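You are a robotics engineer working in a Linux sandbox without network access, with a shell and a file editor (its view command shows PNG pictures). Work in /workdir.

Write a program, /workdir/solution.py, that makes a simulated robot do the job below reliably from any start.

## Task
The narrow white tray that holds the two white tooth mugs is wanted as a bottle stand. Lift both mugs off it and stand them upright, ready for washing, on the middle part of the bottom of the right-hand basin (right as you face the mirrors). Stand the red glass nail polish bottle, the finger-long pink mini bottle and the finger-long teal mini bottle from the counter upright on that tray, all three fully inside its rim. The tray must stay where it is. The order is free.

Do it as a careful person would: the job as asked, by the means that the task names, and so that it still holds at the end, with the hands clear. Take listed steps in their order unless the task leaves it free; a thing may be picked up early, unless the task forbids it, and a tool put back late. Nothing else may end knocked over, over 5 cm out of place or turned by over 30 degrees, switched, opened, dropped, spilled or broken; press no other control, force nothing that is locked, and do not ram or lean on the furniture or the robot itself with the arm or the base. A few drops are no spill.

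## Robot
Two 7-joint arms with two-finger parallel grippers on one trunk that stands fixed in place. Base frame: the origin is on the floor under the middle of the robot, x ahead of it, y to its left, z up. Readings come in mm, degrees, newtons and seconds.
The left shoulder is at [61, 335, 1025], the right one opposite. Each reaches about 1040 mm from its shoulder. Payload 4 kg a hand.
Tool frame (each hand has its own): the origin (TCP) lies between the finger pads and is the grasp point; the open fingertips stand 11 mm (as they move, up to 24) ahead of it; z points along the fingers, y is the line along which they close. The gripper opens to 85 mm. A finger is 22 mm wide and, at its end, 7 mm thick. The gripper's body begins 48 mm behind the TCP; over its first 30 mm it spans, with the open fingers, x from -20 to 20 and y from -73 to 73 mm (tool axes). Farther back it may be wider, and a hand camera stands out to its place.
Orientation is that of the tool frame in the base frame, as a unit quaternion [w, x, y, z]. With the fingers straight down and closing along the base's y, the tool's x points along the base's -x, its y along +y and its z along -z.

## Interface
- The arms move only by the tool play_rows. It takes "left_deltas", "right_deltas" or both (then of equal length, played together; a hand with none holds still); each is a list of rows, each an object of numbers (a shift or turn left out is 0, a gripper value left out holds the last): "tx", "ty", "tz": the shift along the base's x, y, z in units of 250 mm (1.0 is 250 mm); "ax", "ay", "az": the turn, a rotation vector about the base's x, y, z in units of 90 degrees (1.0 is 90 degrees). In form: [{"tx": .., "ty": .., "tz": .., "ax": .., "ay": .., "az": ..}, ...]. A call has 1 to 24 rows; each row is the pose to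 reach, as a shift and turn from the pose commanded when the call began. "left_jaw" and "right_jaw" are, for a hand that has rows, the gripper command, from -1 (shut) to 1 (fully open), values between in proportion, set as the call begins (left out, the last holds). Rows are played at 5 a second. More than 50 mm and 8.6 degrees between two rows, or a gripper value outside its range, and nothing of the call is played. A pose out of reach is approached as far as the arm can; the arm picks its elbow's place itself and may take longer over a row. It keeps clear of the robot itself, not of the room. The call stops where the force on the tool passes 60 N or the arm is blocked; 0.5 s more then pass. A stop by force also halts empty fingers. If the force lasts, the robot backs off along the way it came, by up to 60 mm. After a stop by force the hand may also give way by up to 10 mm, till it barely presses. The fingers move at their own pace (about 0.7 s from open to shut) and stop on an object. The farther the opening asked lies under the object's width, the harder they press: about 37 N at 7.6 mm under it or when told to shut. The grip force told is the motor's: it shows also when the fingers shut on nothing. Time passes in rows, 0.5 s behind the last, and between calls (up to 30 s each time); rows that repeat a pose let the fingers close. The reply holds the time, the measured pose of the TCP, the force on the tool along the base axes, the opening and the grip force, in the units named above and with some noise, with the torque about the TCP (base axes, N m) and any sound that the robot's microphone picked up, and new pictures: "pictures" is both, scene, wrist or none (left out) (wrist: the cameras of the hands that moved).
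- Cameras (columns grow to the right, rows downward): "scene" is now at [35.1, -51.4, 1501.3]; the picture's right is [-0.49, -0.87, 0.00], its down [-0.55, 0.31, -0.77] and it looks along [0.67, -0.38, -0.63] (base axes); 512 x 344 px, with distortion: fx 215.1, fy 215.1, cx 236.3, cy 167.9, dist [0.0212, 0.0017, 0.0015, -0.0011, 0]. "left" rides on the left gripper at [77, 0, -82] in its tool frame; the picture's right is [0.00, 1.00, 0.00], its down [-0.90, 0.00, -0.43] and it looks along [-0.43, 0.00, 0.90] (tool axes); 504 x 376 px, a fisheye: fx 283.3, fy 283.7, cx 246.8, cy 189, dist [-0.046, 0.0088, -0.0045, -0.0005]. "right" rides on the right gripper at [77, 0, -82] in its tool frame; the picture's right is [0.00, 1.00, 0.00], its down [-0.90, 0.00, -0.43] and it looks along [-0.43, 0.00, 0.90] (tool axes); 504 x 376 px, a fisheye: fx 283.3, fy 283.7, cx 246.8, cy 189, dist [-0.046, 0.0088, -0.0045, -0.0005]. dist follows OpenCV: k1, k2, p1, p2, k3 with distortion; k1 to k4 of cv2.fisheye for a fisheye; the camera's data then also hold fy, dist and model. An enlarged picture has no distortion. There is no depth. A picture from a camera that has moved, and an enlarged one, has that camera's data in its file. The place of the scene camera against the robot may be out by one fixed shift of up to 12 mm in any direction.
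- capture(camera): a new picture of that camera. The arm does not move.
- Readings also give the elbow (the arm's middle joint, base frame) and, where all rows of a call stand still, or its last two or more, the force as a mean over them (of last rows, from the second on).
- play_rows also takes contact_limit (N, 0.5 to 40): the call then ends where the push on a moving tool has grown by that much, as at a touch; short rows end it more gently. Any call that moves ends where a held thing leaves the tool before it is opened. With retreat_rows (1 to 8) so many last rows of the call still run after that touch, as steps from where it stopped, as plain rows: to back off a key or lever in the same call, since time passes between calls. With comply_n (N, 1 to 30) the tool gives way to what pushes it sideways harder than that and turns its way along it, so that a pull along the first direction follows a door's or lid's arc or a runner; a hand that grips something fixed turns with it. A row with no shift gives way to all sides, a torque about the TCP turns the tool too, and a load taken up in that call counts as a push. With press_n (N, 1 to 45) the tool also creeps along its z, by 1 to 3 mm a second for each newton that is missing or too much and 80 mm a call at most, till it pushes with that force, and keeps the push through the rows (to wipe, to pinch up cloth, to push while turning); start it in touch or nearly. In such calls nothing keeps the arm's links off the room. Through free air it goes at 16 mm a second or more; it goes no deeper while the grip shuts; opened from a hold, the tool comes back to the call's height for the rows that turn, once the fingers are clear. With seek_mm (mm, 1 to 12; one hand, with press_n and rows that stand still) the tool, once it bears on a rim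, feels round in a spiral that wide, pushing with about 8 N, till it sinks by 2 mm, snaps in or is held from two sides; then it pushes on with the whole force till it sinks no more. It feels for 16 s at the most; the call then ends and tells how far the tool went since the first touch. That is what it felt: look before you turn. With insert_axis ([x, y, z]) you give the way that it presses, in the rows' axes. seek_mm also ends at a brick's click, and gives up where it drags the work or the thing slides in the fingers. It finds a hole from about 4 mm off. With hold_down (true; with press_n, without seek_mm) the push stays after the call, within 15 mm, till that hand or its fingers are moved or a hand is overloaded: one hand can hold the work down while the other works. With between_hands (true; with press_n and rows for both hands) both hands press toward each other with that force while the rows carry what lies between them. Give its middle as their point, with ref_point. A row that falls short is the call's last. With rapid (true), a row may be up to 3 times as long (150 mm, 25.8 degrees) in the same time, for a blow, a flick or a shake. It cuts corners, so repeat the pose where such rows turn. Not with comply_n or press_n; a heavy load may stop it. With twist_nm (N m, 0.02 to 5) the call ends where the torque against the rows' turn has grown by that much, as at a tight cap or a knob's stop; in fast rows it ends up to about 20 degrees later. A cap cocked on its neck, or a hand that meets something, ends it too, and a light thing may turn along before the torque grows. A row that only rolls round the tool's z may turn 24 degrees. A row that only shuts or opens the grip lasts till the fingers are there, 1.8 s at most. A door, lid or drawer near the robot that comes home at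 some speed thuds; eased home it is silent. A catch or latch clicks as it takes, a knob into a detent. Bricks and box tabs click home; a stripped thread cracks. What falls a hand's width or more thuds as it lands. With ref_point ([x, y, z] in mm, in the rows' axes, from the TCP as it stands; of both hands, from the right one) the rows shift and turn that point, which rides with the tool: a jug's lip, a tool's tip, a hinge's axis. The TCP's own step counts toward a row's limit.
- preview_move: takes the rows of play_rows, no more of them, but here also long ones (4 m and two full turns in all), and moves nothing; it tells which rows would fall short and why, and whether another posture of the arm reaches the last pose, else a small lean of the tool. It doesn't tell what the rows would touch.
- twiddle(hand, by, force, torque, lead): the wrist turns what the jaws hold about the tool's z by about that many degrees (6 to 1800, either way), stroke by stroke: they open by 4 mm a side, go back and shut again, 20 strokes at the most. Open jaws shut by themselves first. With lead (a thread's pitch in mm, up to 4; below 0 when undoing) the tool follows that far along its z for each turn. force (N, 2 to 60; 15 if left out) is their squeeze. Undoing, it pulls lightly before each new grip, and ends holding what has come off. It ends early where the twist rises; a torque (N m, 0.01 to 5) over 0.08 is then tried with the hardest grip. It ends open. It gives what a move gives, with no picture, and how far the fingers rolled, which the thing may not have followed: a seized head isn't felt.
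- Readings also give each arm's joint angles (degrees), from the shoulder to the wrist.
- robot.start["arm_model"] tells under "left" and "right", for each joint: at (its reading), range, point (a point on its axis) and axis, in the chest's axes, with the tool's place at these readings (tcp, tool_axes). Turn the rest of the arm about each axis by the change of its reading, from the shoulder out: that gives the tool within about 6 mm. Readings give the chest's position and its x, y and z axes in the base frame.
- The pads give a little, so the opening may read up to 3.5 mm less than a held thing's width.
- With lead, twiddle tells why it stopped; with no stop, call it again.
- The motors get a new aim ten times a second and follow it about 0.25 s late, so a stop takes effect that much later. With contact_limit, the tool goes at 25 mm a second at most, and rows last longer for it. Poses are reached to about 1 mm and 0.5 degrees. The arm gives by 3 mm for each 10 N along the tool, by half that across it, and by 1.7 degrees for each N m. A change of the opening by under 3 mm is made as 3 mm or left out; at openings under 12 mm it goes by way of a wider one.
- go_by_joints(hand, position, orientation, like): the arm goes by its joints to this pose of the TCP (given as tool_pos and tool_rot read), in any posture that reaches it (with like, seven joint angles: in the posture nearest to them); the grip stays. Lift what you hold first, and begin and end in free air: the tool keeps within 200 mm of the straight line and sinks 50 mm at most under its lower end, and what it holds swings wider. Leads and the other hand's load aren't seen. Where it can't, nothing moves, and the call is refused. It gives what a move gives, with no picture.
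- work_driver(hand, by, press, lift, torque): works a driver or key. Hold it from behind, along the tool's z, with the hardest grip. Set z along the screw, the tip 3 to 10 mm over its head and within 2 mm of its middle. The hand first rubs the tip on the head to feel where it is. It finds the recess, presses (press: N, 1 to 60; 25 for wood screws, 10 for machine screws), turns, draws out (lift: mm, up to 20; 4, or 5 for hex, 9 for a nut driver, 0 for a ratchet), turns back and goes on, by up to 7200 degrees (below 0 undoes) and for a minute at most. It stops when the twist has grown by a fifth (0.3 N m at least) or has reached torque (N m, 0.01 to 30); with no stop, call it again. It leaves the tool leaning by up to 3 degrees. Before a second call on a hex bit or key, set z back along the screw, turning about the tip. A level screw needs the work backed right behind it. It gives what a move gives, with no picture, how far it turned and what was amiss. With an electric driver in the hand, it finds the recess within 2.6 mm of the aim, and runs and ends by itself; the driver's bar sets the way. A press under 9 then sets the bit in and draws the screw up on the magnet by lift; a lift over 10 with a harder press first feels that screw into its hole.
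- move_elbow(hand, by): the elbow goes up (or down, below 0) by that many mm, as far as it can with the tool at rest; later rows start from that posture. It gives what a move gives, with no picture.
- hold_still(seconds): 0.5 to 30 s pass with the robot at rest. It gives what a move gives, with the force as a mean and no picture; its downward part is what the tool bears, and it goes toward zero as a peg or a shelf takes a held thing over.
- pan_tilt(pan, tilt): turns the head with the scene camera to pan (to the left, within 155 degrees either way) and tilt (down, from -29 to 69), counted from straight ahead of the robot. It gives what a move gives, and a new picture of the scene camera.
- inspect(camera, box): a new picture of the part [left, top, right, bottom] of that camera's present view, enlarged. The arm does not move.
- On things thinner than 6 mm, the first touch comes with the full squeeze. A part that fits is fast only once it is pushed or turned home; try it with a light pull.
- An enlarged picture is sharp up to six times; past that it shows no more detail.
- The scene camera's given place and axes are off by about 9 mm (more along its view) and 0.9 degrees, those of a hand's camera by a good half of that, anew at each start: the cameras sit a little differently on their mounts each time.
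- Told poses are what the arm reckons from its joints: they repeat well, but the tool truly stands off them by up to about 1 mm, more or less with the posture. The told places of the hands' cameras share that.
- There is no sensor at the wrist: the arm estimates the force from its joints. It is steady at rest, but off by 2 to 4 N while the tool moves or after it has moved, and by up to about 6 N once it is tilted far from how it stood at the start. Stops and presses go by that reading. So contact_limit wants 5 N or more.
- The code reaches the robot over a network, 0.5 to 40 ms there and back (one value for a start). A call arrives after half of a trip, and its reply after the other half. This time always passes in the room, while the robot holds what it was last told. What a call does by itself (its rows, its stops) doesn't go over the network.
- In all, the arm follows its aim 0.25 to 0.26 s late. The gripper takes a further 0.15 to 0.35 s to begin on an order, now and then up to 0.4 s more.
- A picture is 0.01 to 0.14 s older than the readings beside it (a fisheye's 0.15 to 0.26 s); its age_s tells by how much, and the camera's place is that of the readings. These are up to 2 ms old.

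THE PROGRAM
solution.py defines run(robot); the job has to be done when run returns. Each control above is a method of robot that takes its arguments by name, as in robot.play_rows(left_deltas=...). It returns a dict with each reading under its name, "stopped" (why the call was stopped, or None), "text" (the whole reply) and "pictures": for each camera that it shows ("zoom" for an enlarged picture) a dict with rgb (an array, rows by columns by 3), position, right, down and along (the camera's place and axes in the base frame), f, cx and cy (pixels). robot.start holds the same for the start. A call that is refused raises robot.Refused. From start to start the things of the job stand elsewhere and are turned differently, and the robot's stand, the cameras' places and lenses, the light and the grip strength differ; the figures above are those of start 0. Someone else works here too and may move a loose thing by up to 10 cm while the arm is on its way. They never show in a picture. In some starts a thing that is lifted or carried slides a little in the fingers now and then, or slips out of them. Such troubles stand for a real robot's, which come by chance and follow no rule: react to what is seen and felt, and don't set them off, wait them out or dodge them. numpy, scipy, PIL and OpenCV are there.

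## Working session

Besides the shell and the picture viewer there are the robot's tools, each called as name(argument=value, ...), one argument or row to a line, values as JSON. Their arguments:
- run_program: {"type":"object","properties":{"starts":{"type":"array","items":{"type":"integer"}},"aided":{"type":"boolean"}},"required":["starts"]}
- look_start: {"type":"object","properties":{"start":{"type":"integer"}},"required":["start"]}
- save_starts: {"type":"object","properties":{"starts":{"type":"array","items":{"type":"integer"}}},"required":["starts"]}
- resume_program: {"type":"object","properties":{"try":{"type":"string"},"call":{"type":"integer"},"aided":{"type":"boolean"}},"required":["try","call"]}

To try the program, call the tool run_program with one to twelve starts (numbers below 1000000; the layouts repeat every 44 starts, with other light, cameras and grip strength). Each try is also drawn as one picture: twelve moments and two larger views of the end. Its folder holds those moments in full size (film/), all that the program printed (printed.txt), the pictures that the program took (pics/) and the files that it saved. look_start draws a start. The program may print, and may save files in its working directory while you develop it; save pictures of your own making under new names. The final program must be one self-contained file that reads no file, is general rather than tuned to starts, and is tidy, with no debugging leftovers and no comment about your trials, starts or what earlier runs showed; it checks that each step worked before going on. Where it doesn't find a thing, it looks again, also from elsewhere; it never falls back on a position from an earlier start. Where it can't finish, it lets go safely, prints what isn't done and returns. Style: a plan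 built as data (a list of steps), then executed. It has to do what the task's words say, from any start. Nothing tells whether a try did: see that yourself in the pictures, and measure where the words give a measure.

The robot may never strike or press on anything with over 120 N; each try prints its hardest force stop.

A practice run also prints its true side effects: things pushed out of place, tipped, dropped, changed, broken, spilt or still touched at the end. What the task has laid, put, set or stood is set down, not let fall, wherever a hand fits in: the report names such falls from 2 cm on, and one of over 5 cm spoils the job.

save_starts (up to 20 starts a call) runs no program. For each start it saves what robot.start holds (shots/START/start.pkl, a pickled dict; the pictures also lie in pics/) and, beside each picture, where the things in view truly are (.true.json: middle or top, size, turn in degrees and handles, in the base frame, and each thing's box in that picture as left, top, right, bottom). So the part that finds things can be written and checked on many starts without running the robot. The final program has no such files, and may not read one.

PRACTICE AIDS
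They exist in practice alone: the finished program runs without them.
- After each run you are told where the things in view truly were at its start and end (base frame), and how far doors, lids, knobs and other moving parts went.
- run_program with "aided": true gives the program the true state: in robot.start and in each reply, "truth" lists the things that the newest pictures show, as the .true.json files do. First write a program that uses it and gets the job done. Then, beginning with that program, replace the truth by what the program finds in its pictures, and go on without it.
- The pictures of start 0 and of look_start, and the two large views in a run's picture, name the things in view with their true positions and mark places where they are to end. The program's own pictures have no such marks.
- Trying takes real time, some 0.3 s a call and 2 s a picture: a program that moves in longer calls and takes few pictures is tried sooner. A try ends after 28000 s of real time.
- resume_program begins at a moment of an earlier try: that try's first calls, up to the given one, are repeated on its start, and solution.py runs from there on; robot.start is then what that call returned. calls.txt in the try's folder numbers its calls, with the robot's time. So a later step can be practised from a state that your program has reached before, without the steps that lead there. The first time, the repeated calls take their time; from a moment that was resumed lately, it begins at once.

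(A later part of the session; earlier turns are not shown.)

```bash
cd /workdir && cat src/f_joints.py src/g_visit.py
```

```text
# ---------------------------------------------------------------- postures and routes

UPPER_ARM, FOREARM, WRIST_TO_TOOL = 420.8, 314.4, 309.4
JOINT_LOW = np.array([-175, -126, -175, 2, -175, -117, -175])
JOINT_HIGH = np.array([175, 126, 175, 145, 175, 117, 175])
JOINT_SIGNS = {"left": np.array([-1, 1, 1, 1, 1, 1, 1]), "right": np.array([1, 1, -1, 1, -1, 1, -1])}
JOINT_WEIGHTS = np.array([1, 1, 1, 1, 0.6, 0.6, 0.4]) / 70
TOOL_FLIP = np.diag([-1.0, -1.0, 1.0])
ELBOW_SWINGS = np.arange(-20.0, 81.0, 10.0)                # outward from straight up, about the line to the wrist


def azimuth(vectors):
    return np.degrees(np.arctan2(vectors[..., 1], vectors[..., 0]))


def polar(vectors):
    return np.degrees(np.arccos(np.clip(vectors[..., 2], -1, 1)))


class Linkage:
    """One arm's geometry, with shoulder and wrist taken as ball joints."""

    def __init__(self, side, chest):
        self.side, self.outward, self.chest = side, 1 if side == "left" else -1, chest
        self.mount = chest @ flat_pose(60, 330 * self.outward)

    def postures(self, places, turns, swings=ELBOW_SWINGS):
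        """Joint angles and their strain for each tool pose, bend of the wrist and swing of the elbow."""
        turns = self.mount.turn.T @ turns
        wrist = (places - self.mount.place) @ self.mount.turn - WRIST_TO_TOOL * turns[..., 2]
        span, axis = np.linalg.norm(wrist, axis=-1, keepdims=True), unit(wrist)
        along = np.minimum((UPPER_ARM ** 2 - FOREARM ** 2 + span ** 2) / (2 * span), UPPER_ARM - 0.01)
        up = unit(UP - axis[:, 2:] * axis) * np.sqrt(UPPER_ARM ** 2 - along ** 2)
        swing = np.radians(swings)[:, None]
        elbow = (along * axis)[:, None] + np.cos(swing) * up[:, None] + np.sin(swing) * self.outward * np.cross(up, axis)[:, None]
        q1, q2 = azimuth(elbow), polar(elbow / UPPER_ARM)
        upper = about_z(q1) @ about_y(q2)
        forearm = np.einsum("...ji,...j->...i", upper, unit(wrist[:, None] - elbow))
        q3, q4 = azimuth(forearm), polar(forearm)
        rest = np.swapaxes(upper @ about_z(q3) @ about_y(q4), -1, -2) @ (turns @ TOOL_FLIP)[:, None]
        sets = [(q1, q2, q3, q4, azimuth(bend * rest[..., 2]), bend * polar(rest[..., 2]),
                 azimuth(bend * rest[..., 2, :] * [-1, 1, 1])) for bend in (1, -1)]
        angles = np.stack([np.stack(each, -1) for each in sets], 1) * JOINT_SIGNS[self.side]
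        margin = np.minimum(angles - JOINT_LOW, JOINT_HIGH - angles)
        strain = (3 * np.square(ramp(margin, 22, 0)).sum(-1) + 3 * np.square(ramp(angles[..., 3], 35, 10))
                  + 2 * np.square(ramp(np.abs(angles[..., [1, 5]]), 20, 0)).sum(-1)
                  + np.square((swings - 30) / 70))
        trunk = self.trunk_gap(self.mount.apply(elbow), self.mount.apply(wrist)[:, None])[:, None]
        return angles, np.where((margin.min(-1) > 4) & (angles[..., 3] > 17) & (trunk > 0), strain, np.inf)

    def frames(self, angles):
        """Elbow, wrist, tool place and tool turn for each set of joint angles."""
        q = np.moveaxis(angles * JOINT_SIGNS[self.side], -1, 0)
        turn = self.mount.turn @ about_z(q[0]) @ about_y(q[1])
        elbow = self.mount.place + UPPER_ARM * turn[..., 2]
        turn = turn @ about_z(q[2]) @ about_y(q[3])
        wrist = elbow + FOREARM * turn[..., 2]
        turn = turn @ about_z(q[4]) @ about_y(q[5]) @ about_z(q[6]) @ TOOL_FLIP
        return elbow, wrist, wrist + WRIST_TO_TOOL * turn[..., 2], turn

    def trunk_gap(self, *points):
        ends = self.chest.apply([[0, 0, -400], [30, 0, 480]])
        return functools.reduce(np.minimum, [to_rod(some, *ends, 160) for some in points])

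    def links(self, angles):
        """The arm as rods."""
        joints = [self.mount.place, *(part[0] for part in self.frames(np.array([angles]))[:3])]
        return list(zip(joints, joints[1:], (55, 55, 85)))


@dataclass
class Stop:
    """A tool pose with a posture that reaches it."""
    pose: Pose
    angles: np.ndarray
    strain: float = 0.0


def over_the_edge(places):
    """How near a carried thing is to being over the floor, from 0 to 2."""
    return 2 * ramp(places[..., 0], -30, -120)


def joint_distance(some, others):
    return np.linalg.norm((some - others) * np.float32(JOINT_WEIGHTS), axis=-1)


def stops_at(linkage, poses, swings=ELBOW_SWINGS, most_strain=6.0):
    places, turns = np.array([pose.place for pose in poses]), np.array([pose.turn for pose in poses])
    angles, strain = linkage.postures(places, turns, swings)
    return [Stop(poses[at[0]], angles[at], strain[at]) for at in zip(*np.nonzero(strain < most_strain))]


class Router:
    """Finds a chain of moves by the joints through free air."""

    def __init__(self, linkage, scene, balls, other_links, load=None):
        self.linkage, self.scene, self.balls, self.other_links, self.load = linkage, scene, balls, other_links, load

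    def gaps(self, elbows, wrists, places, turns):
        points = carried(self.balls, places, turns)
        arm = np.float32(np.swapaxes(np.linspace(elbows, wrists, 6), 0, 1))
        points, radii = np.concatenate([points, arm], 1), np.r_[self.balls[:, 3], [55] * 6]
        others = np.min([to_rod(points, *link) for link in self.other_links] + [towel_field()(points)], 0)
        return np.minimum(self.scene.gaps(points, radii).min(0), (others - radii).min(-1))

    def efforts(self, starts, ends):
        """The joints' way, and a surcharge for straightening a loaded wrist and bending it the other way."""
        return joint_distance(starts, ends) + 4 * (self.load is not None) * (starts[..., 5] * ends[..., 5] < 0)

    def leg_costs(self, start, ends):
        """What the legs from one set of joint angles to many cost; infinite where the tool would swing too wide."""
        elbows, wrists, places, turns = self.linkage.frames(np.linspace(start, ends, 7))
        offsets, along = places - places[0], unit(places[-1] - places[0])
        ahead = np.clip((offsets * along).sum(-1), 0, np.linalg.norm(offsets[-1], axis=-1))
        stray = np.linalg.norm(offsets - ahead[..., None] * along, axis=-1).max(0)
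        sink = places[[0, -1], :, 2].min(0) - places[..., 2].min(0)
        fine = (stray < 150) & (sink < 30) & (self.linkage.trunk_gap(elbows, wrists, places).min(0) > -20)
        costs = self.efforts(start, ends) + stray / 100
        if self.load is not None:
            lean = polar(turns @ self.load.turn[:, 2])
            lean = lean.max(0) - lean[[0, -1]].max(0)
            fine &= stray < 100
            costs += lean / 20 + over_the_edge(places).mean(0)
            costs += 2 * ramp(places[..., 2], 1040, 1240).mean(0)
        return np.where(fine, costs, np.inf)

    def is_free(self, start, end):
        """Whether a leg keeps well clear of everything; near its ends it need only be as clear as they are."""
        parts = np.linspace(0, 1, int(np.clip(np.abs(end.angles - start.angles).max() / 3, 6, 45)))[:, None]
        elbows, wrists, places, turns = self.linkage.frames(start.angles + parts * (end.angles - start.angles))
        places = places + (1 - parts) * (start.pose.place - places[0])
        gaps = self.gaps(elbows, wrists, places, turns)
        gone = np.r_[0, np.cumsum(np.linalg.norm(np.diff(places, axis=0), axis=1))]
        return (gaps >= np.minimum(28, np.minimum(gaps[0] + 0.1 * gone, gaps[-1] + 0.1 * (gone[-1] - gone)) - 1)).all()

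    def hubs(self, start, goal):
        """Stops in open air: near the ends of the route, between them and along the front of the basin."""
        first, last = start.pose, goal.pose
        poses = [pose.shifted(by) for pose in (first, last) for by in ([0, 0, 90], [-90, 0, 30], [-90, 0, 120])]
        for part, u, z in itertools.product((0.25, 0.5, 0.75), (-20, 50), (1030, 1090)):
            between = first.toward(last, part)
            poses.append(Pose(np.array([u, between.place[1], z]), between.turn))
        turns = [about_z(spin) @ pose.turn for pose in (first, last) for spin in (-90, -45, 0, 45, 90)]
        if self.load is None:
            turns += [tool_turn(heading, 0) for heading in (0, 90, 180, 270)]
        places = grid([-150, -20], [-450, -300, -150, 0, 150], [1050, 1150])
        poses += [Pose(place, turn) for place in places for turn in turns]
        stops = stops_at(self.linkage, poses, np.array([-20.0, 0.0, 30.0, 60.0]))
        return self.in_the_open(stops + (self.wrist_turns(start.angles, goal.angles) if self.load is None else []))

    def wrist_turns(self, start, goal):
        """Stops scattered round the joints' direct way, by which an empty hand can change its wrist's posture."""
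        angles = np.linspace(start, goal, 500) + np.random.default_rng(0).normal(0, [15, 15, 15, 20, 20, 20, 10], (500, 7))
        places, turns = self.linkage.frames(angles)[2:]
        fine = (((angles > JOINT_LOW + 10) & (angles < JOINT_HIGH - 10)).all(1) & (np.abs(angles[:, [1, 5]]) > 12).all(1)
                & (places[:, 0] > -450) & (places[:, 2] > 1000) & (places[:, 2] < 1400))
        return [Stop(Pose(places[i], turns[i]), angles[i], 4.0) for i in np.flatnonzero(fine)]

    def in_the_open(self, stops):
        if not stops:
            return []
        gaps = self.gaps(*self.linkage.frames(np.array([stop.angles for stop in stops])))
        return [stop for stop, gap in zip(stops, gaps) if gap > 32]

    def route(self, start, goals):
        """The stops on a cheap way to any of the goals, or None."""
        hubs = self.hubs(start, goals[0])
        return self.search(start, goals, hubs, 0.0) or self.search(start, goals, hubs, 20.0)

    def search(self, start, goals, hubs, urge):
        """A best-first search; urge is how much it hurries to get the wrist bent the way it has to end."""
        nodes = [start] + goals + hubs
        angles, ends = np.array([node.angles for node in nodes]), slice(1, 1 + len(goals))
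        entry = np.array([node.strain * (1.0 if i <= len(goals) else 0.2) for i, node in enumerate(nodes)]) + 0.7
        wrong_way = ramp(angles[:, None, 5] * np.sign(angles[ends, 5]), 30, -90)
        ahead = (1.6 * (self.efforts(angles[:, None], angles[ends]) + entry[ends]) + urge * wrong_way).min(1)
        ahead[ends] = 0
        queue, before = [(0.0, 0.0, 0, 0)], {}
        for _ in range(4000):
            if not queue or len(before) > 250:
                break
            _, cost, node, parent = heapq.heappop(queue)
            if node in before or (node and not self.is_free(nodes[parent], nodes[node])):
                continue
            before[node] = parent
            if 1 <= node <= len(goals):
                chain = [node]
                while before[chain[0]]:
                    chain.insert(0, before[chain[0]])
                return [nodes[i] for i in chain]
            costs = cost + self.leg_costs(angles[node], angles) + entry
            for i in np.flatnonzero(np.isfinite(costs)):
                heapq.heappush(queue, (costs[i] + ahead[i], costs[i], i, node))
        return None


# ---------------------------------------------------------------- how to take and leave a thing

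FULL_OPENING = 85.0
HEADINGS = np.arange(-180.0, 180.0, 10.0)
GRIP_TILTS = (0, 15, -15, 30, -30, 38, -38, 46, -46, 54, -54, 62)
OUT = np.array([-1.0, 0.0, 0.0])
LIFT = 22.0


def upright(pose):
    return pose.turn[2, 2] > 0.97


@dataclass
class Grip:
    """A way to hold a thing: its pose in the tool frame, and the opening when shut on it."""
    held: Pose
    width: float
    play: float
    surcharge: float = 0.0

    def opening(self, taking):
        """How wide the fingers stand when they come or go."""
        return self.width + self.play * (1.0 if taking else 0.7)


def loaded_balls(shape, grip):
    """The hand with its load; the load counts as a little slimmer, since it may start out close to something."""
    return np.r_[hand_balls(grip.width), thing_balls(shape, grip.held) - np.float32([0, 0, 0, 3])]


def pinch_risk(grip, places, turns):
    """What it costs that the shutting pads may catch the towel, at each tool pose."""
    sides = np.outer([-0.5, 0.5], [grip.width, grip.opening(taking=True)]).ravel()
    swept = np.float32(grid([-11, 0, 11], sides, finger_tip(grip.width) - np.array([0, 12, 24, 36])))
    return 30 * ramp(towel_field()(carried(swept, places, turns)).min(-1), 20, 4)


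def rim_grip(tilt, side):
    """One finger inside a mug and one outside, with the pads along its slightly slanting wall."""
    depth, lean = 24.0, np.radians(tilt)
    span = 11 * (np.cos(lean) + 1 / np.cos(lean)) + depth * abs(np.tan(lean))
    inner = np.sqrt(MUG.bore ** 2 - span ** 2 / 4)
    width, turn = MUG.radius - inner, from_vector([-2.5 * side, 0, 0]) @ tool_turn(0, tilt)
    tip = np.array([np.sign(tilt) * (span / 2 - 11 * np.cos(lean)), side * (inner + width / 2 - 0.8), MUG.height - depth])
    return Grip(Pose(tip - finger_tip(width) * turn[:, 2], turn).inverse(), width, 17.0, 4.0)


def low_grip(tilt):
    """The fingertips low on a mug's sides."""
    turn = tool_turn(0, tilt)
    return Grip(Pose(30 * UP - 12 * turn[:, 2], turn).inverse(), MUG.grip_width - 1, MUG.play, 2.0)


def cap_grip(shape, tilt):
    """The fingertips on a bottle's cap, reaching only a little past its axis."""
    width, turn, lean, past = 2 * shape.solids[1][2], tool_turn(0, tilt), np.radians(abs(tilt)), 8.0
    tip = np.array([np.sign(tilt) * (past - 11 * np.cos(lean)), 0,
                    shape.height - 14 + past * np.tan(lean) - 11 * np.sin(lean)])
    return Grip(Pose(tip - finger_tip(width) * turn[:, 2], turn).inverse(), width, 11.0, 9.0)


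def lying_grips(shape):
    """Grips across a thing that lies: best deep on its middle, else by the fingertips, with less play or on its cap."""
    middle = min(shape.solids[0][1] - 7, 46), 2 * shape.lying_height
    holds = [(*middle, 22.0, depth, depth / 6) for depth in (0, 8, 12, 15)] + [(*middle, 11.0, 15, 8.0)]
    holds += [((low + high) / 2, 2 * radius, 11.0, 15, 12.0) for low, high, radius in shape.solids[1:]]
    return [Grip(Pose(UP * height + side * OUT * depth, tool_turn(0, side * tilt)).inverse(), width, play, surcharge)
            for height, width, play, depth, surcharge in holds for tilt in (40, 50, 60, 75, 90, 110) for side in (1, -1)]


def grips_for(shape, pose):
    """The grips to choose from."""
    if not upright(pose):
        return lying_grips(shape)
    grips = [Grip(Pose(UP * shape.grip_height, tool_turn(0, tilt)).inverse(), shape.grip_width, shape.play)
             for tilt in GRIP_TILTS]
    if shape is MUG:
        grips += [low_grip(tilt) for tilt in (38, -38, 46, -46, 54, 62)]
        return grips + [rim_grip(tilt, side) for tilt in (18, -18, 27, -27, 36, -36) for side in (-1, 1)]
    return grips + [cap_grip(shape, tilt) for tilt in (8, -8, 20, -20, 32, -32, 44, -44)]


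def empty_ways(tool):
    """Paths (shifts from the grasp) by which open fingers may leave a thing."""
    back = -tool.turn[:, 2]
    firsts = [65 * unit(back + lean) for lean in (0, 2 * back * [1, 1, 0], 1.2 * UP)]
    return [np.array([first, first + then]) for first in firsts for then in (first, 90 * OUT + 20 * UP, 80 * UP)]


def loaded_ways(tool):
    """Paths by which a held thing may leave its place; all begin straight up."""
    back = -tool.turn[:, 2]
    slants = [unit(back + 2 * back * [1, 1, 0]), back, unit(OUT + back * [1, 1, 0]) + 0.3 * UP]
    slants += [about_z(aside) @ OUT + 0.4 * UP for aside in (-12, 12)]
    ways = [(LIFT * UP, 125 * slant) for slant in slants]
    ways += [(60 * UP, 70 * UP), (60 * UP, 90 * back), (95 * UP, 90 * OUT + 10 * UP)]
    return [np.array([first, first + then]) for first, then in ways]


def along_ways(ways, start):
    return np.array([np.r_[np.linspace(start, first, 4), np.linspace(first, last, 8)[1:]] for first, last in ways])


@dataclass
class Visit:
    """The tool's pose at a thing's place, with the paths and postures for coming and going."""
    cost: float
    side: str
    grip: Grip
    tool: Pose
    empty_way: np.ndarray
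    loaded_way: np.ndarray
    entries: list
    exit: Stop


class Site:
    """All the ways in which a hand may take a thing from one pose, or leave it there.

    Its tables run over hand, grip, heading and the wrist's bend. Their costs start out as hopeful guesses and
    are worked out one by one, as far as needed.
    """

    def __init__(self, linkages, scene, name, pose, grips, taking):
        self.linkages, self.scene, self.shape = linkages, scene.moved(name), SHAPES[name]
        self.pose, self.grips, self.taking, self.visits = pose, grips, taking, {}
        spins, tools = pose.turn @ about_z(HEADINGS), [grip.held.inverse() for grip in grips]
        self.places = np.array([pose.place + spins @ tool.place for tool in tools])
        self.turns = np.array([spins @ tool.turn for tool in tools])
        risk = np.array([self.scene.risk(hand_balls(grip.width, grip.opening(taking)), places, turns)
                         + grip.surcharge / 2 + (pinch_risk(grip, places, turns) if taking else 0)
                         for grip, places, turns in zip(grips, self.places, self.turns)])
        risk += np.square(polar(-self.turns[..., 2]) / 70)
        for tool in scene.failures:
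            if np.linalg.norm(tool.place - pose.place) < 100:
                risk += 8 * ramp((self.turns * tool.turn).sum((2, 3)), 2.7, 2.95)
        wrists = self.places - WRIST_TO_TOOL * self.turns[..., 2]
        spans = np.array([np.linalg.norm(wrists - linkage.mount.place, axis=-1) for linkage in linkages])
        self.bounds = np.where(spans < UPPER_ARM + FOREARM - 4, risk, np.inf)
        self.known = np.zeros(self.bounds.shape + (2,), bool)

    def tables(self):
        costs, postures = np.full(self.known.shape, np.inf, np.float32), np.zeros(self.known.shape + (7,), np.float32)
        for hand, linkage in enumerate(self.linkages):
            some = self.bounds[hand] < 60
            if some.any():
                angles, strain = linkage.postures(self.places[some], self.turns[some], ELBOW_SWINGS[1::2])
                costs[hand, some] = self.bounds[hand, some][:, None] + strain.min(2)
                postures[hand, some] = np.take_along_axis(angles, strain.argmin(2)[..., None, None], 2)[:, :, 0]
        return costs, postures

    def hopes(self):
        """The table of costs; the more have been worked out, the less is hoped of the rest."""
        tried = len(self.visits)
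        return self.tables[0] + np.float32(np.where(self.known, 0, 0.8 + 0.12 * tried if tried < 150 else np.inf))

    def way_costs(self, tool, shifts, balls):
        places = tool.place + shifts
        risk = self.scene.risk(balls, places, tool.turn)
        room = self.scene.gaps(carried(balls, places[:, -1], tool.turn), balls[:, 3]).min(0)
        return np.where(room > 12, 0.5 * risk.mean(1) + 0.3 * risk.max(1) + 2 * risk[:, -1], np.inf)

    def way_postures(self, linkage, tool, shifts, bend):
        """For each way and posture, the joint angles at its end and the strain along it."""
        places = tool.place + np.concatenate([0 * shifts[:, :1], shifts[:, [3, 7, 10]]], 1)
        angles, strain = linkage.postures(places.reshape(-1, 3), np.broadcast_to(tool.turn, (4 * len(places), 3, 3)))
        angles, strain = angles[:, bend].reshape(len(places), 4, -1, 7), strain[:, bend].reshape(len(places), 4, -1)
        return angles[:, -1], strain.max(1) + np.square(np.abs(np.diff(angles, axis=1)).max((1, 3)) / 35)

    def work_out(self, hand, index, heading, bend):
        tool, grip = Pose(self.places[index, heading], self.turns[index, heading]), self.grips[index]
        ways = empty_ways(tool), loaded_ways(tool)
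        shifts = along_ways(ways[0], -16 * tool.turn[:, 2]), along_ways(ways[1], LIFT * UP)
        balls = hand_balls(grip.opening(self.taking)), loaded_balls(self.shape, grip)
        costs = [self.way_costs(tool, *each) for each in zip(shifts, balls)]
        points = carried(balls[0], tool.place + shifts[0], tool.turn)
        gaps = (to_thing(points, self.shape, self.pose) - balls[0][:, 3]).min(-1)
        costs[0] += np.where(gaps.min(1) > 2, ramp(gaps[:, -1], 35, 10), np.inf) + 0.02 * np.arange(len(gaps))
        costs[1] += over_the_edge(self.pose.place + shifts[1][:, -1])
        angles, strains = zip(*(self.way_postures(self.linkages[hand], tool, each, bend) for each in shifts))
        totals = [cost[:, None] + 0.5 * strain for cost, strain in zip(costs, strains)]
        total = totals[0].min(0) + totals[1].min(0)
        best = total.argmin()
        picks = [each[:, best].argmin() for each in totals]
        strain = np.maximum(strains[0][picks[0]], strains[1][picks[1]])
        ends = [[Stop(tool.shifted(ways[i][pick][-1]), posture, load) for posture, load in zip(angles[i][pick], strain)]
                for i, pick in enumerate(picks)]
        coming, going = ends if self.taking else ends[::-1]
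        cost = self.bounds[hand, index, heading] + total[best] if strain[best] < 12 else np.inf
        return Visit(cost, self.linkages[hand].side, grip, tool, ways[0][picks[0]], ways[1][picks[1]],
                     [stop for stop in coming if stop.strain < strain[best] + 2], going[best])

    def visit(self, choice):
        if choice not in self.visits:
            self.visits[choice] = self.work_out(*choice)
            self.tables[0][choice], self.known[choice] = self.visits[choice].cost, True
        return self.visits[choice]

    def options(self, extra=0.0):
        """Its visits, the cheapest first."""
        extra = np.zeros(self.known.shape) + extra
        while np.isfinite((totals := self.hopes() + extra).min()):
            choice = np.unravel_index(totals.argmin(), totals.shape)
            if self.known[choice]:
                extra[choice] = np.inf
                yield self.visits[choice]
            self.visit(choice)

    def options_from(self, angles):
        """The same for one arm with one grip that comes from these joint angles."""
        postures, axis = self.tables[1], self.grips[0].held.turn[:, 2]
        halfway = self.linkages[0].frames((postures + angles) / 2)[3] @ axis
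        return self.options(joint_distance(postures, angles) + np.maximum(polar(halfway) - 15, 0) / 8
                            + 12 * (postures[..., 5] * angles[5] < 0))

    def least_bound(self):
        return self.bounds.min()

    def least_cost(self):
        return next((visit.cost for visit in self.options()), np.inf)


def carrying_costs(source, target):
    """For each pair of visits, the joints' way from one to the other and how far the thing leans halfway."""
    starts, ends = np.broadcast_arrays(source.tables[1][:, :, :, None], target.tables[1][:, :, None])
    costs = np.full(starts.shape[:-1], np.inf, np.float32)
    axes, lean = np.array([grip.held.turn[:, 2] for grip in source.grips]), polar(source.pose.turn[:, 2])
    for hand, linkage in enumerate(source.linkages):
        some = np.isfinite(source.tables[0][hand, :, :, None] + target.tables[0][hand, :, None])
        start, end = starts[hand][some], ends[hand][some]
        halfway = np.einsum("nij,nj->ni", linkage.frames((start + end) / 2)[3], axes[some.nonzero()[0]])
        costs[hand][some] = joint_distance(start, end) + np.maximum(polar(halfway) - lean - 15, 0) / 8
    return costs


def transfers(source, target, limit=np.inf):
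    """Costs under limit and pairs of visits with one hand, one grip and one bend of the wrist; the cheapest first."""
    if source.least_bound() + target.least_bound() >= limit:
        return
    way = carrying_costs(source, target)
    while (totals := source.hopes()[:, :, :, None] + target.hopes()[:, :, None] + way).min() < limit:
        choice = hand, index, first, last, bend = np.unravel_index(totals.argmin(), totals.shape)
        take, leave = (hand, index, first, bend), (hand, index, last, bend)
        if source.known[take] and target.known[leave]:
            way[choice] = np.inf
            yield float(totals[choice]), source.visit(take), target.visit(leave)
        if np.isfinite(target.visit(leave).cost):
            source.visit(take)
```

```bash
cd /workdir && cat src/i_hand.py src/j_watch.py
```

```text
# ---------------------------------------------------------------- the hands

class Trouble(Exception):
    """A step has not worked out."""


class NoWay(Trouble):
    """A move could not be made, and nothing has moved."""


class Snagged(Trouble):
    """Something has been gripped along with the load."""


class Rig:
    """The robot, its newest readings, and the basin's frame as seen from its base."""

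    def __init__(self, robot):
        self.robot, self.readings, self.room = robot, dict(robot.start), flat_pose(0, 0)

    def call(self, control, **arguments):
        try:
            reply = getattr(self.robot, control)(**arguments)
        except self.robot.Refused as refusal:
            raise NoWay(f"{control} was refused: {refusal}") from None
        self.readings.update(reply)
        return reply


class Imprint:
    """The long, clear edges that a thing showed the hand's camera when it was gripped, as points on it (tool frame)."""

    def __init__(self, view, shape, held, tool):
        view, down, eye = view.blunted(0.1), -tool.turn[2], view.pose.place
        self.shape, self.held, self.slide = shape, held, np.zeros(3)
        self.ways = np.array([unit(down * [1, 0, 1]), unit(np.cross(down, [0, 1, 0]))])
        _, chains, sizes, _ = cv2.connectedComponentsWithStats(np.uint8(np.linalg.norm(view.thin_edges, axis=2) > 0.6))
        rows, columns = np.nonzero((chains > 0) & (sizes[chains, cv2.CC_STAT_AREA] >= 25))
        rays = np.c_[(np.c_[columns, rows] - view.centre) / view.focal, np.ones(len(rows))] @ view.pose.turn.T
        depths = np.arange(36.0, 200.0, 2.0)
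        gaps = to_thing(eye + rays[:, None] * depths[:, None], shape, held)
        least = gaps.min(1)
        depth = depths[(gaps < np.maximum(least, 0)[:, None] + 0.5).argmax(1)]
        points, fingers = eye + rays * depth[:, None], cv2.erode(view.free, np.ones((13, 13)))[rows, columns]
        on_it = np.flatnonzero(np.where(fingers > 1000, least < 2.5, (least < 0.3) & (depth < fingers - 10))
                               & (sight_gaps(furniture_field(), tool.apply(eye), tool.apply(points)) > 2))
        on_it = on_it[::1 + len(on_it) // 400]
        across = np.arctan2(*view.thin_edges[rows, columns][on_it].T[::-1]) / 2
        self.points = points[on_it]
        self.tangents = np.c_[-np.sin(across), np.cos(across), 0 * across] @ view.pose.turn.T

    @property
    def scanty(self):
        return len(self.points) < 80

    def follow(self, view):
        """The thing's pose in a later picture; it is taken to sit as before unless that clearly shows otherwise.

        It may slide (down, across, swivel) between the pads. A mug shows so few edges that its outline counts too.
        """
        clear, faint = view.blunted(0.1), view.blunted(0.02)

        def score(slides, blur):
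            turns, shifts = np.swapaxes(about_y(slides[:, 2]), 1, 2), slides[:, :2] @ self.ways
            total = clear.match(self.points @ turns + shifts[:, None], self.tangents @ turns, 1.0, blur)
            if self.shape is MUG:
                mug = Facing(faint, MUG, self.held.place @ turns + shifts, self.held.turn[:, 2] @ turns)
                total = total + mug.edge_match(blur + 1.5) - 0.1
            return total - 0.02 * np.sqrt(1 + np.square((slides - self.slide) / [4, 1, 2.5]).sum(1))

        guesses = grid(np.arange(-3, 28, 1.5), np.arange(-6, 6.1, 1.5), np.arange(-18, 19, 2))
        fits = [polish_guess(score, start, [1, 1, 1.5], (4.0, 2.5, 2.0), 80)
                for start in peaks(guesses, in_chunks(score, guesses, 4.0), [4, 4, 6], 4)]
        slide, quality = max(fits, key=lambda fit: fit[1])
        if quality > max(0.2, score(self.slide[None], 2.0)[0] + 0.04):
            self.slide = slide
        return Pose(self.slide[:2] @ self.ways, about_y(self.slide[2])) @ self.held


@dataclass
class Load:
    """What a hand holds, and where it came from."""
    name: str
    grip: Grip
    origin: Pose
    imprint: Imprint = None

    @property
    def shape(self):
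        return SHAPES[self.name]


class Hand:
    """One arm with its gripper and camera. All poses are in the basin's frame."""

    def __init__(self, rig, side):
        self.rig, self.side, self.load, self.parked = rig, side, None, False
        self.way_out = []                                  # poses that lead back into free air
        self.wide_picture = rig.readings["pictures"][side]
        self.camera = self.told_camera = self.base_pose.inverse() @ View.told_pose(self.wide_picture)

    def reading(self, name):
        return np.array(self.rig.readings[f"{self.side}_{name}"], float)

    @property
    def base_pose(self):
        return Pose(self.reading("tool_pos"), Rotation.from_quat(np.roll(self.reading("tool_rot"), -1)).as_matrix())

    @property
    def pose(self):
        return self.rig.room.inverse() @ self.base_pose

    @property
    def angles(self):
        return self.reading("joint angles")

    @property
    def width(self):
        return float(self.reading("gripper_width"))

    @property
    def force(self):
        return float(np.linalg.norm(self.reading("ft_force")))

    @property
    def linkage(self):
        place, axes = (np.array(self.rig.readings[f"chest {name}"], float) for name in ("position", "axes"))
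        return Linkage(self.side, self.rig.room.inverse() @ Pose(place, axes.T))

    # ---- moving

    def move(self, control, **arguments):
        """Make a call that moves, and see that the load is still there; returns why it was stopped, or None."""
        stopped = self.rig.call(control, **arguments)["stopped"]
        if stopped and self.load:
            self.rig.call("hold_still", seconds=1.0)
        if self.load and self.width < 0.3 * self.load.grip.width:
            name, self.load = self.load.name, None
            raise Trouble(f"the {name} has slipped out of the fingers")
        return stopped

    def settle(self):
        self.move("hold_still", seconds=0.5)

    def play(self, shifts_and_turns, **options):
        rows = [dict(zip(("tx", "ty", "tz", "ax", "ay", "az"), np.r_[shift / 250, turn / 90].tolist()))
                for shift, turn in shifts_and_turns]
        return self.move("play_rows", **{f"{self.side}_deltas": rows}, **options)

    def glide(self, pose, stride=25.0, **options):
        """Go straight to a pose; returns what kept the hand from getting there, or None."""
        start, (distance, angle) = self.pose, self.pose.gap(pose)
        count = int(np.ceil(max(distance / stride, angle / 6, 1)))
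        path = [self.rig.room @ start.toward(pose, (i + 1) / count) for i in range(count)]
        for first in range(0, count, 24):
            start = self.base_pose
            if stopped := self.play([(each.place - start.place, to_vector(each.turn @ start.turn.T))
                                     for each in path[first:first + 24]], **options):
                return stopped
        short = self.base_pose.place - path[-1].place
        if np.linalg.norm(short) < 2.5:
            return None
        self.play([(np.clip(short, -25, 25), 0 * short)])  # ease off, so that the next rows count from here
        return f"it was held back by {np.linalg.norm(short):.0f} mm"

    def go(self, pose, **options):
        """As glide, but it has to get there."""
        hindrance = self.glide(pose, **options)
        distance, angle = self.pose.gap(pose)
        if distance > 4 or angle > 3:
            raise Trouble(f"the {self.side} hand fell short: {hindrance}")

    def set_opening(self, width):
        jaw = float(np.clip(2 * width / FULL_OPENING - 1, -1, 1))
        self.play([(0 * UP, 0 * UP)] * 4, **{f"{self.side}_jaw": jaw})

    def back_out(self):
        while self.way_out:
            self.glide(self.way_out[0])
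            self.way_out.pop(0)

    def swing(self, stop, splits=2):
        """Go to a stop by the joints; if that is refused, in shorter legs and at last in a straight line."""
        target = self.rig.room @ stop.pose
        try:
            stopped = self.move("go_by_joints", hand=self.side, position=target.place.tolist(),
                                orientation=np.roll(Rotation.from_matrix(target.turn).as_quat(), 1).tolist(),
                                like=stop.angles.tolist())
        except NoWay:
            if not splits:
                return self.go(stop.pose)
            angles = (self.angles + stop.angles) / 2
            for part in (Stop(Pose(*self.linkage.frames(angles)[2:]), angles), stop):
                self.swing(part, splits - 1)
            return None
        if stopped:
            raise Trouble(f"the {self.side} arm was stopped on its way: {stopped}")
        return None

    def travel(self, goals, scene, other):
        """Go through free air to the handiest of these stops."""
        self.back_out()
        balls = loaded_balls(self.load.shape, self.load.grip) if self.load else hand_balls(self.width)
        router = Router(self.linkage, scene, balls, other.linkage.links(other.angles), self.load and self.load.grip.held)
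        route = router.route(Stop(self.pose, self.angles), goals) if goals else None
        if route is None:
            raise NoWay(f"there is no free way for the {self.side} arm")
        self.parked = False
        for stop in route:
            pull = self.force
            if np.abs(stop.angles - self.angles).max() < 12 and self.pose.gap(stop.pose)[0] < 60:
                self.go(stop.pose)
            else:
                self.swing(stop)
            if self.load and self.force > max(12, pull + 3):
                raise Snagged(f"something holds the {self.load.name} back")

    # ---- looking

    def calibrate(self):
        """See how the camera sits. The brighter of two pictures, pixel by pixel, keeps the open fingers alone dark."""
        picture = self.rig.call("capture", camera=self.side)["pictures"][self.side]
        both = {**picture, "rgb": np.maximum(picture["rgb"], self.wide_picture["rgb"])}
        self.camera = self.told_camera @ camera_error(View(both, self.told_camera), self.width)

    def view(self, points=None):
        """A picture, in the tool's frame, of all the camera sees or of the part that holds these points."""
        if points is None:
            picture = self.rig.call("capture", camera=self.side)["pictures"][self.side]
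        else:
            wide = View(self.wide_picture, self.camera)
            pixels = wide.project(points)
            low, high = np.clip(pixels.min(0), 0, wide.size - 60), np.clip(pixels.max(0), 60, wide.size)
            reply = self.rig.call("inspect", camera=self.side, box=np.r_[low, high].round().tolist())
            picture = reply["pictures"]["zoom"]
        view = View(picture, self.camera)
        for block in finger_blocks(self.width):
            view.hide(block)
        return view

    def look(self, points=None):
        """The same in the basin's frame."""
        view = self.view(None if points is None else self.pose.inverse().apply(points))
        view.pose = self.pose @ view.pose
        return view

    def view_load(self):
        self.settle()
        held = self.load.imprint.held if self.load.imprint else self.load.grip.held
        return self.view(box_round(held, self.load.shape, 14))

    def take_up(self, name, grip):
        """Note what the fingers have shut on, and how it looks there."""
        self.load = Load(name, grip, self.pose @ grip.held)
        self.load.imprint = Imprint(self.view_load(), self.load.shape, grip.held, self.pose)

    def follow_load(self):
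        """See how the load sits in the fingers by now; returns whether it has shifted much."""
        load, before, view = self.load, self.load.grip.held, self.view_load()
        if load.imprint.scanty:
            load.imprint = Imprint(view, load.shape, before, self.pose)
        else:
            load.grip = replace(load.grip, held=load.imprint.follow(view))
        distance, angle = before.gap(load.grip.held)
        return distance > 7 or angle > 6


# ---------------------------------------------------------------- looking for the things

@dataclass(frozen=True)
class Area:
    """A part of the furniture on which things may be."""
    low: tuple
    high: tuple

    def places(self, step):
        return grid(*(np.arange(a, b, step) for a, b in zip(self.low, self.high)))

    def holds(self, point):
        return bool(((point[:2] > np.subtract(self.low, 15)) & (point[:2] < np.add(self.high, 15))).all())

    def tiles(self):
        cuts = [np.linspace(a, b, 1 + int(np.ceil((b - a) / 230))) for a, b in zip(self.low, self.high)]
        spans = itertools.product(*(zip(cut, cut[1:]) for cut in cuts))
        return [Area(*zip(*span)) for span in spans]

    def corners(self, scene):
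        z = support(scene, np.mean([self.low, self.high], 0)[None])[0]
        return grid(*([a - 40, b + 40] for a, b in zip(self.low, self.high)), [z, z + 95])


LEDGE = Area((150, -280), (270, 300))
BOTTOM = Area((-75, -200), (110, 200))
COUNTER = Area((-90, -640), (272, -296))


def support(scene, places):
    """The height of the surface at each (u, v)."""
    u, v = places[:, 0], np.abs(places[:, 1])
    ledge = np.full(len(places), TRAY_FLOOR_Z)
    if scene.tray is not None:
        ledge[tray_margin(scene.tray, np.c_[places[:, :2], ledge]) < 0] = LEDGE_Z
    hollow = np.interp(v, *zip(*HOLLOW_PROFILES[-1][1]))
    return np.where(places[:, 1] < -BASIN_HALF_V, COUNTER_Z, np.where(u > LEDGE_FRONT_U - 10, ledge, hollow))


def box_round(pose, shape, margin):
    reach = shape.radius + margin
    return pose.apply(grid([-reach, reach], [-reach, reach], [-margin / 2, shape.height + margin / 2]))


def towel_mask(view):
    """The patches of dark cloth that show where the towel hangs."""
    cloth = cv2.morphologyEx(np.uint8(colour_maps(view)["towel"] > 0.5), cv2.MORPH_OPEN, np.ones((7, 7)))
    patches = np.float32(cv2.connectedComponents(cloth)[1])
    hits = view.sample(patches, view.project(towel_sheet()), cv2.INTER_NEAREST)
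    return cv2.erode(np.uint8(np.isin(patches, hits[hits > 0])), np.ones((5, 5))) > 0


def with_hidden(view, things, depth=None):
    """The same view, knowing what these things and the towel cover."""
    view = copy.copy(view)
    view.free = np.where(towel_mask(view), 0, view.free)
    for name, pose in things.items():
        hide_thing(view, SHAPES[name], pose, depth)
    return view


def without_fixtures(view):
    """The same view with the plug, the tap and the like blanked out, since their edges resemble a mug's."""
    view, ball = copy.copy(view), unit(grid(*[[-1, 0, 1]] * 3))
    view.hide(circle(PLUG + 4 * UP, PLUG_RADIUS + 6, 24)[0], depth=0)
    for start, end, radius in FURNITURE_RODS + ((TAP + 15 * UP, TAP + 130 * UP, 25),):
        view.hide(np.r_[start + radius * ball, end + radius * ball], depth=0)
    return view


@dataclass
class Find:
    """How a thing fits a picture best."""
    pose: Pose
    edges: float
    colours: float
    shape: Shape
    in_sight: float = 1.0                                  # how much of it would show where it was expected

    @property
    def middle(self):
        return self.pose.apply(UP * self.shape.height / 2)

    @property
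    def score(self):
        """Over 1 where the thing seems to be there."""
        if self.shape is MUG:
            return min(self.edges / (0.36 if upright(self.pose) else 0.42), self.colours / 0.3 + 0.5)
        return min((self.edges + 0.5 * self.colours) / 0.62, self.colours / 0.3)

    @property
    def beyond_doubt(self):
        return upright(self.pose) and self.score > 1.4

    @property
    def hidden(self):
        return self.in_sight < 0.4


def find_standing(view, scene, shape, places, step, trust=0.0):
    def placing(some):
        return np.c_[some, support(scene, some)], np.tile(UP, (len(some), 1))

    return Find(*fit_thing(view, shape, placing, places, [0.7 * step] * 2, trust), shape)


def find_lying(view, scene, shape, places, step, trust=0.0):
    def placing(some):
        axes = about_z(some[:, 2])[..., 0]
        middles = np.c_[some[:, :2], support(scene, some) + shape.lying_height]
        return middles - axes * shape.height / 2, axes

    guesses = combined(places, np.arange(0, 360, 15))
    return Find(*fit_thing(view, shape, placing, guesses, [0.7 * step, 0.7 * step, 7], trust), shape)


def is_vacant(scene, shape, places):
    """For each (u, v), whether a thing there would not be inside the furniture or another thing."""
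    middles = np.float32(np.c_[places, support(scene, places) + shape.radius + 8])
    vacant = furniture_field()(middles) > 0.75 * shape.radius
    for name, pose in scene.things.items():
        apart = np.linalg.norm(places - pose.apply(UP * SHAPES[name].height / 2)[:2], axis=1)
        vacant &= apart > 0.8 * (shape.radius + SHAPES[name].radius)
    return vacant


def find_in(view, scene, shape, area, lying):
    """The best fits of a thing anywhere in an area, leaving out what the known things take up in the picture."""
    view = with_hidden(without_fixtures(view) if shape is MUG else view, scene.things, depth=0)
    for finder, step in [(find_standing, 4.0)] + [(find_lying, 7.0)] * lying:
        places = area.places(step)
        if len(places := places[is_vacant(scene, shape, places)]):
            yield finder(view, scene, shape, places, step)


def share_in_the_open(eye, shape, pose):
    """How much of a thing can be seen past the furniture and the towel; nothing by a camera that may be in that."""
    points = thing_balls(shape, pose)[:, :3]
    clear = (sight_gaps(towel_field(), eye, points) > 8) & (sight_gaps(furniture_field(), eye, points) > -2)
    return float(clear.mean()) if towel_field()(np.float32([eye]))[0] > 30 else 0.0


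def blended(known, found, ray):
    """A newly found pose weighed against a known one; along a level line of sight a picture tells little."""
    axes = about_z(azimuth(ray))[:, :2]
    errors = (0.5 + 0.003 * np.linalg.norm(ray)) / np.array([max(-unit(ray)[2], 0.15), 1])
    off, spread = (found.place - known.place) @ axes, np.hypot(errors, 2.7)
    if not upright(known) or np.linalg.norm(off / spread) > 3.5:
        return found
    return found.shifted(-axes @ (off * np.square(errors / spread)))


def find_near(view, scene, name, reach=24.0):
    """A thing close to where it is believed to be; a fit some way off has to be clearly the better one."""
    shape, pose, others, eye = SHAPES[name], scene.things[name], scene.moved(name), view.pose.place
    view = with_hidden(view, others.things)

    def within(limit):
        places = pose.apply(UP * shape.height / 2)[:2] + Area((-limit, -limit), (limit, limit)).places(2.5)
        return (find_standing if upright(pose) else find_lying)(view, others, shape, places, 2.5, trust=0.6)

    find = within(reach)
    if find.pose.gap(pose)[0] > 10 and (close := within(6.0)).edges > find.edges - 0.15:
        find = close
    share_seen = float(Facing(view, shape, pose.place[None], pose.turn[None, :, 2]).share_seen()[0])
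    return replace(find, pose=blended(pose, find.pose, pose.apply(UP * shape.grip_height) - eye),
                   in_sight=min(share_seen, share_in_the_open(eye, shape, pose)))


def find_tray(view, scene, guesses):
    return fit_tray(with_hidden(view, scene.things), guesses)


def search_tray(views, scene):
    """The tray anywhere on the ledge, but under the things there if there are several; None if it doesn't show."""
    on_ledge = [pose.place for pose in scene.things.values() if LEDGE.holds(pose.place) and upright(pose)]
    fits = [(None, 0.25)]
    for tile, view in views:
        places = tile.places(4.0)
        if len(on_ledge) > 1:
            places = places[np.linalg.norm(places - np.mean(on_ledge, 0)[:2], axis=1) < 30]
        if len(places):
            fits.append(find_tray(view, scene, combined(places, np.arange(-90, 90, 6))))
    return max(fits, key=lambda fit: fit[1])[0]
```

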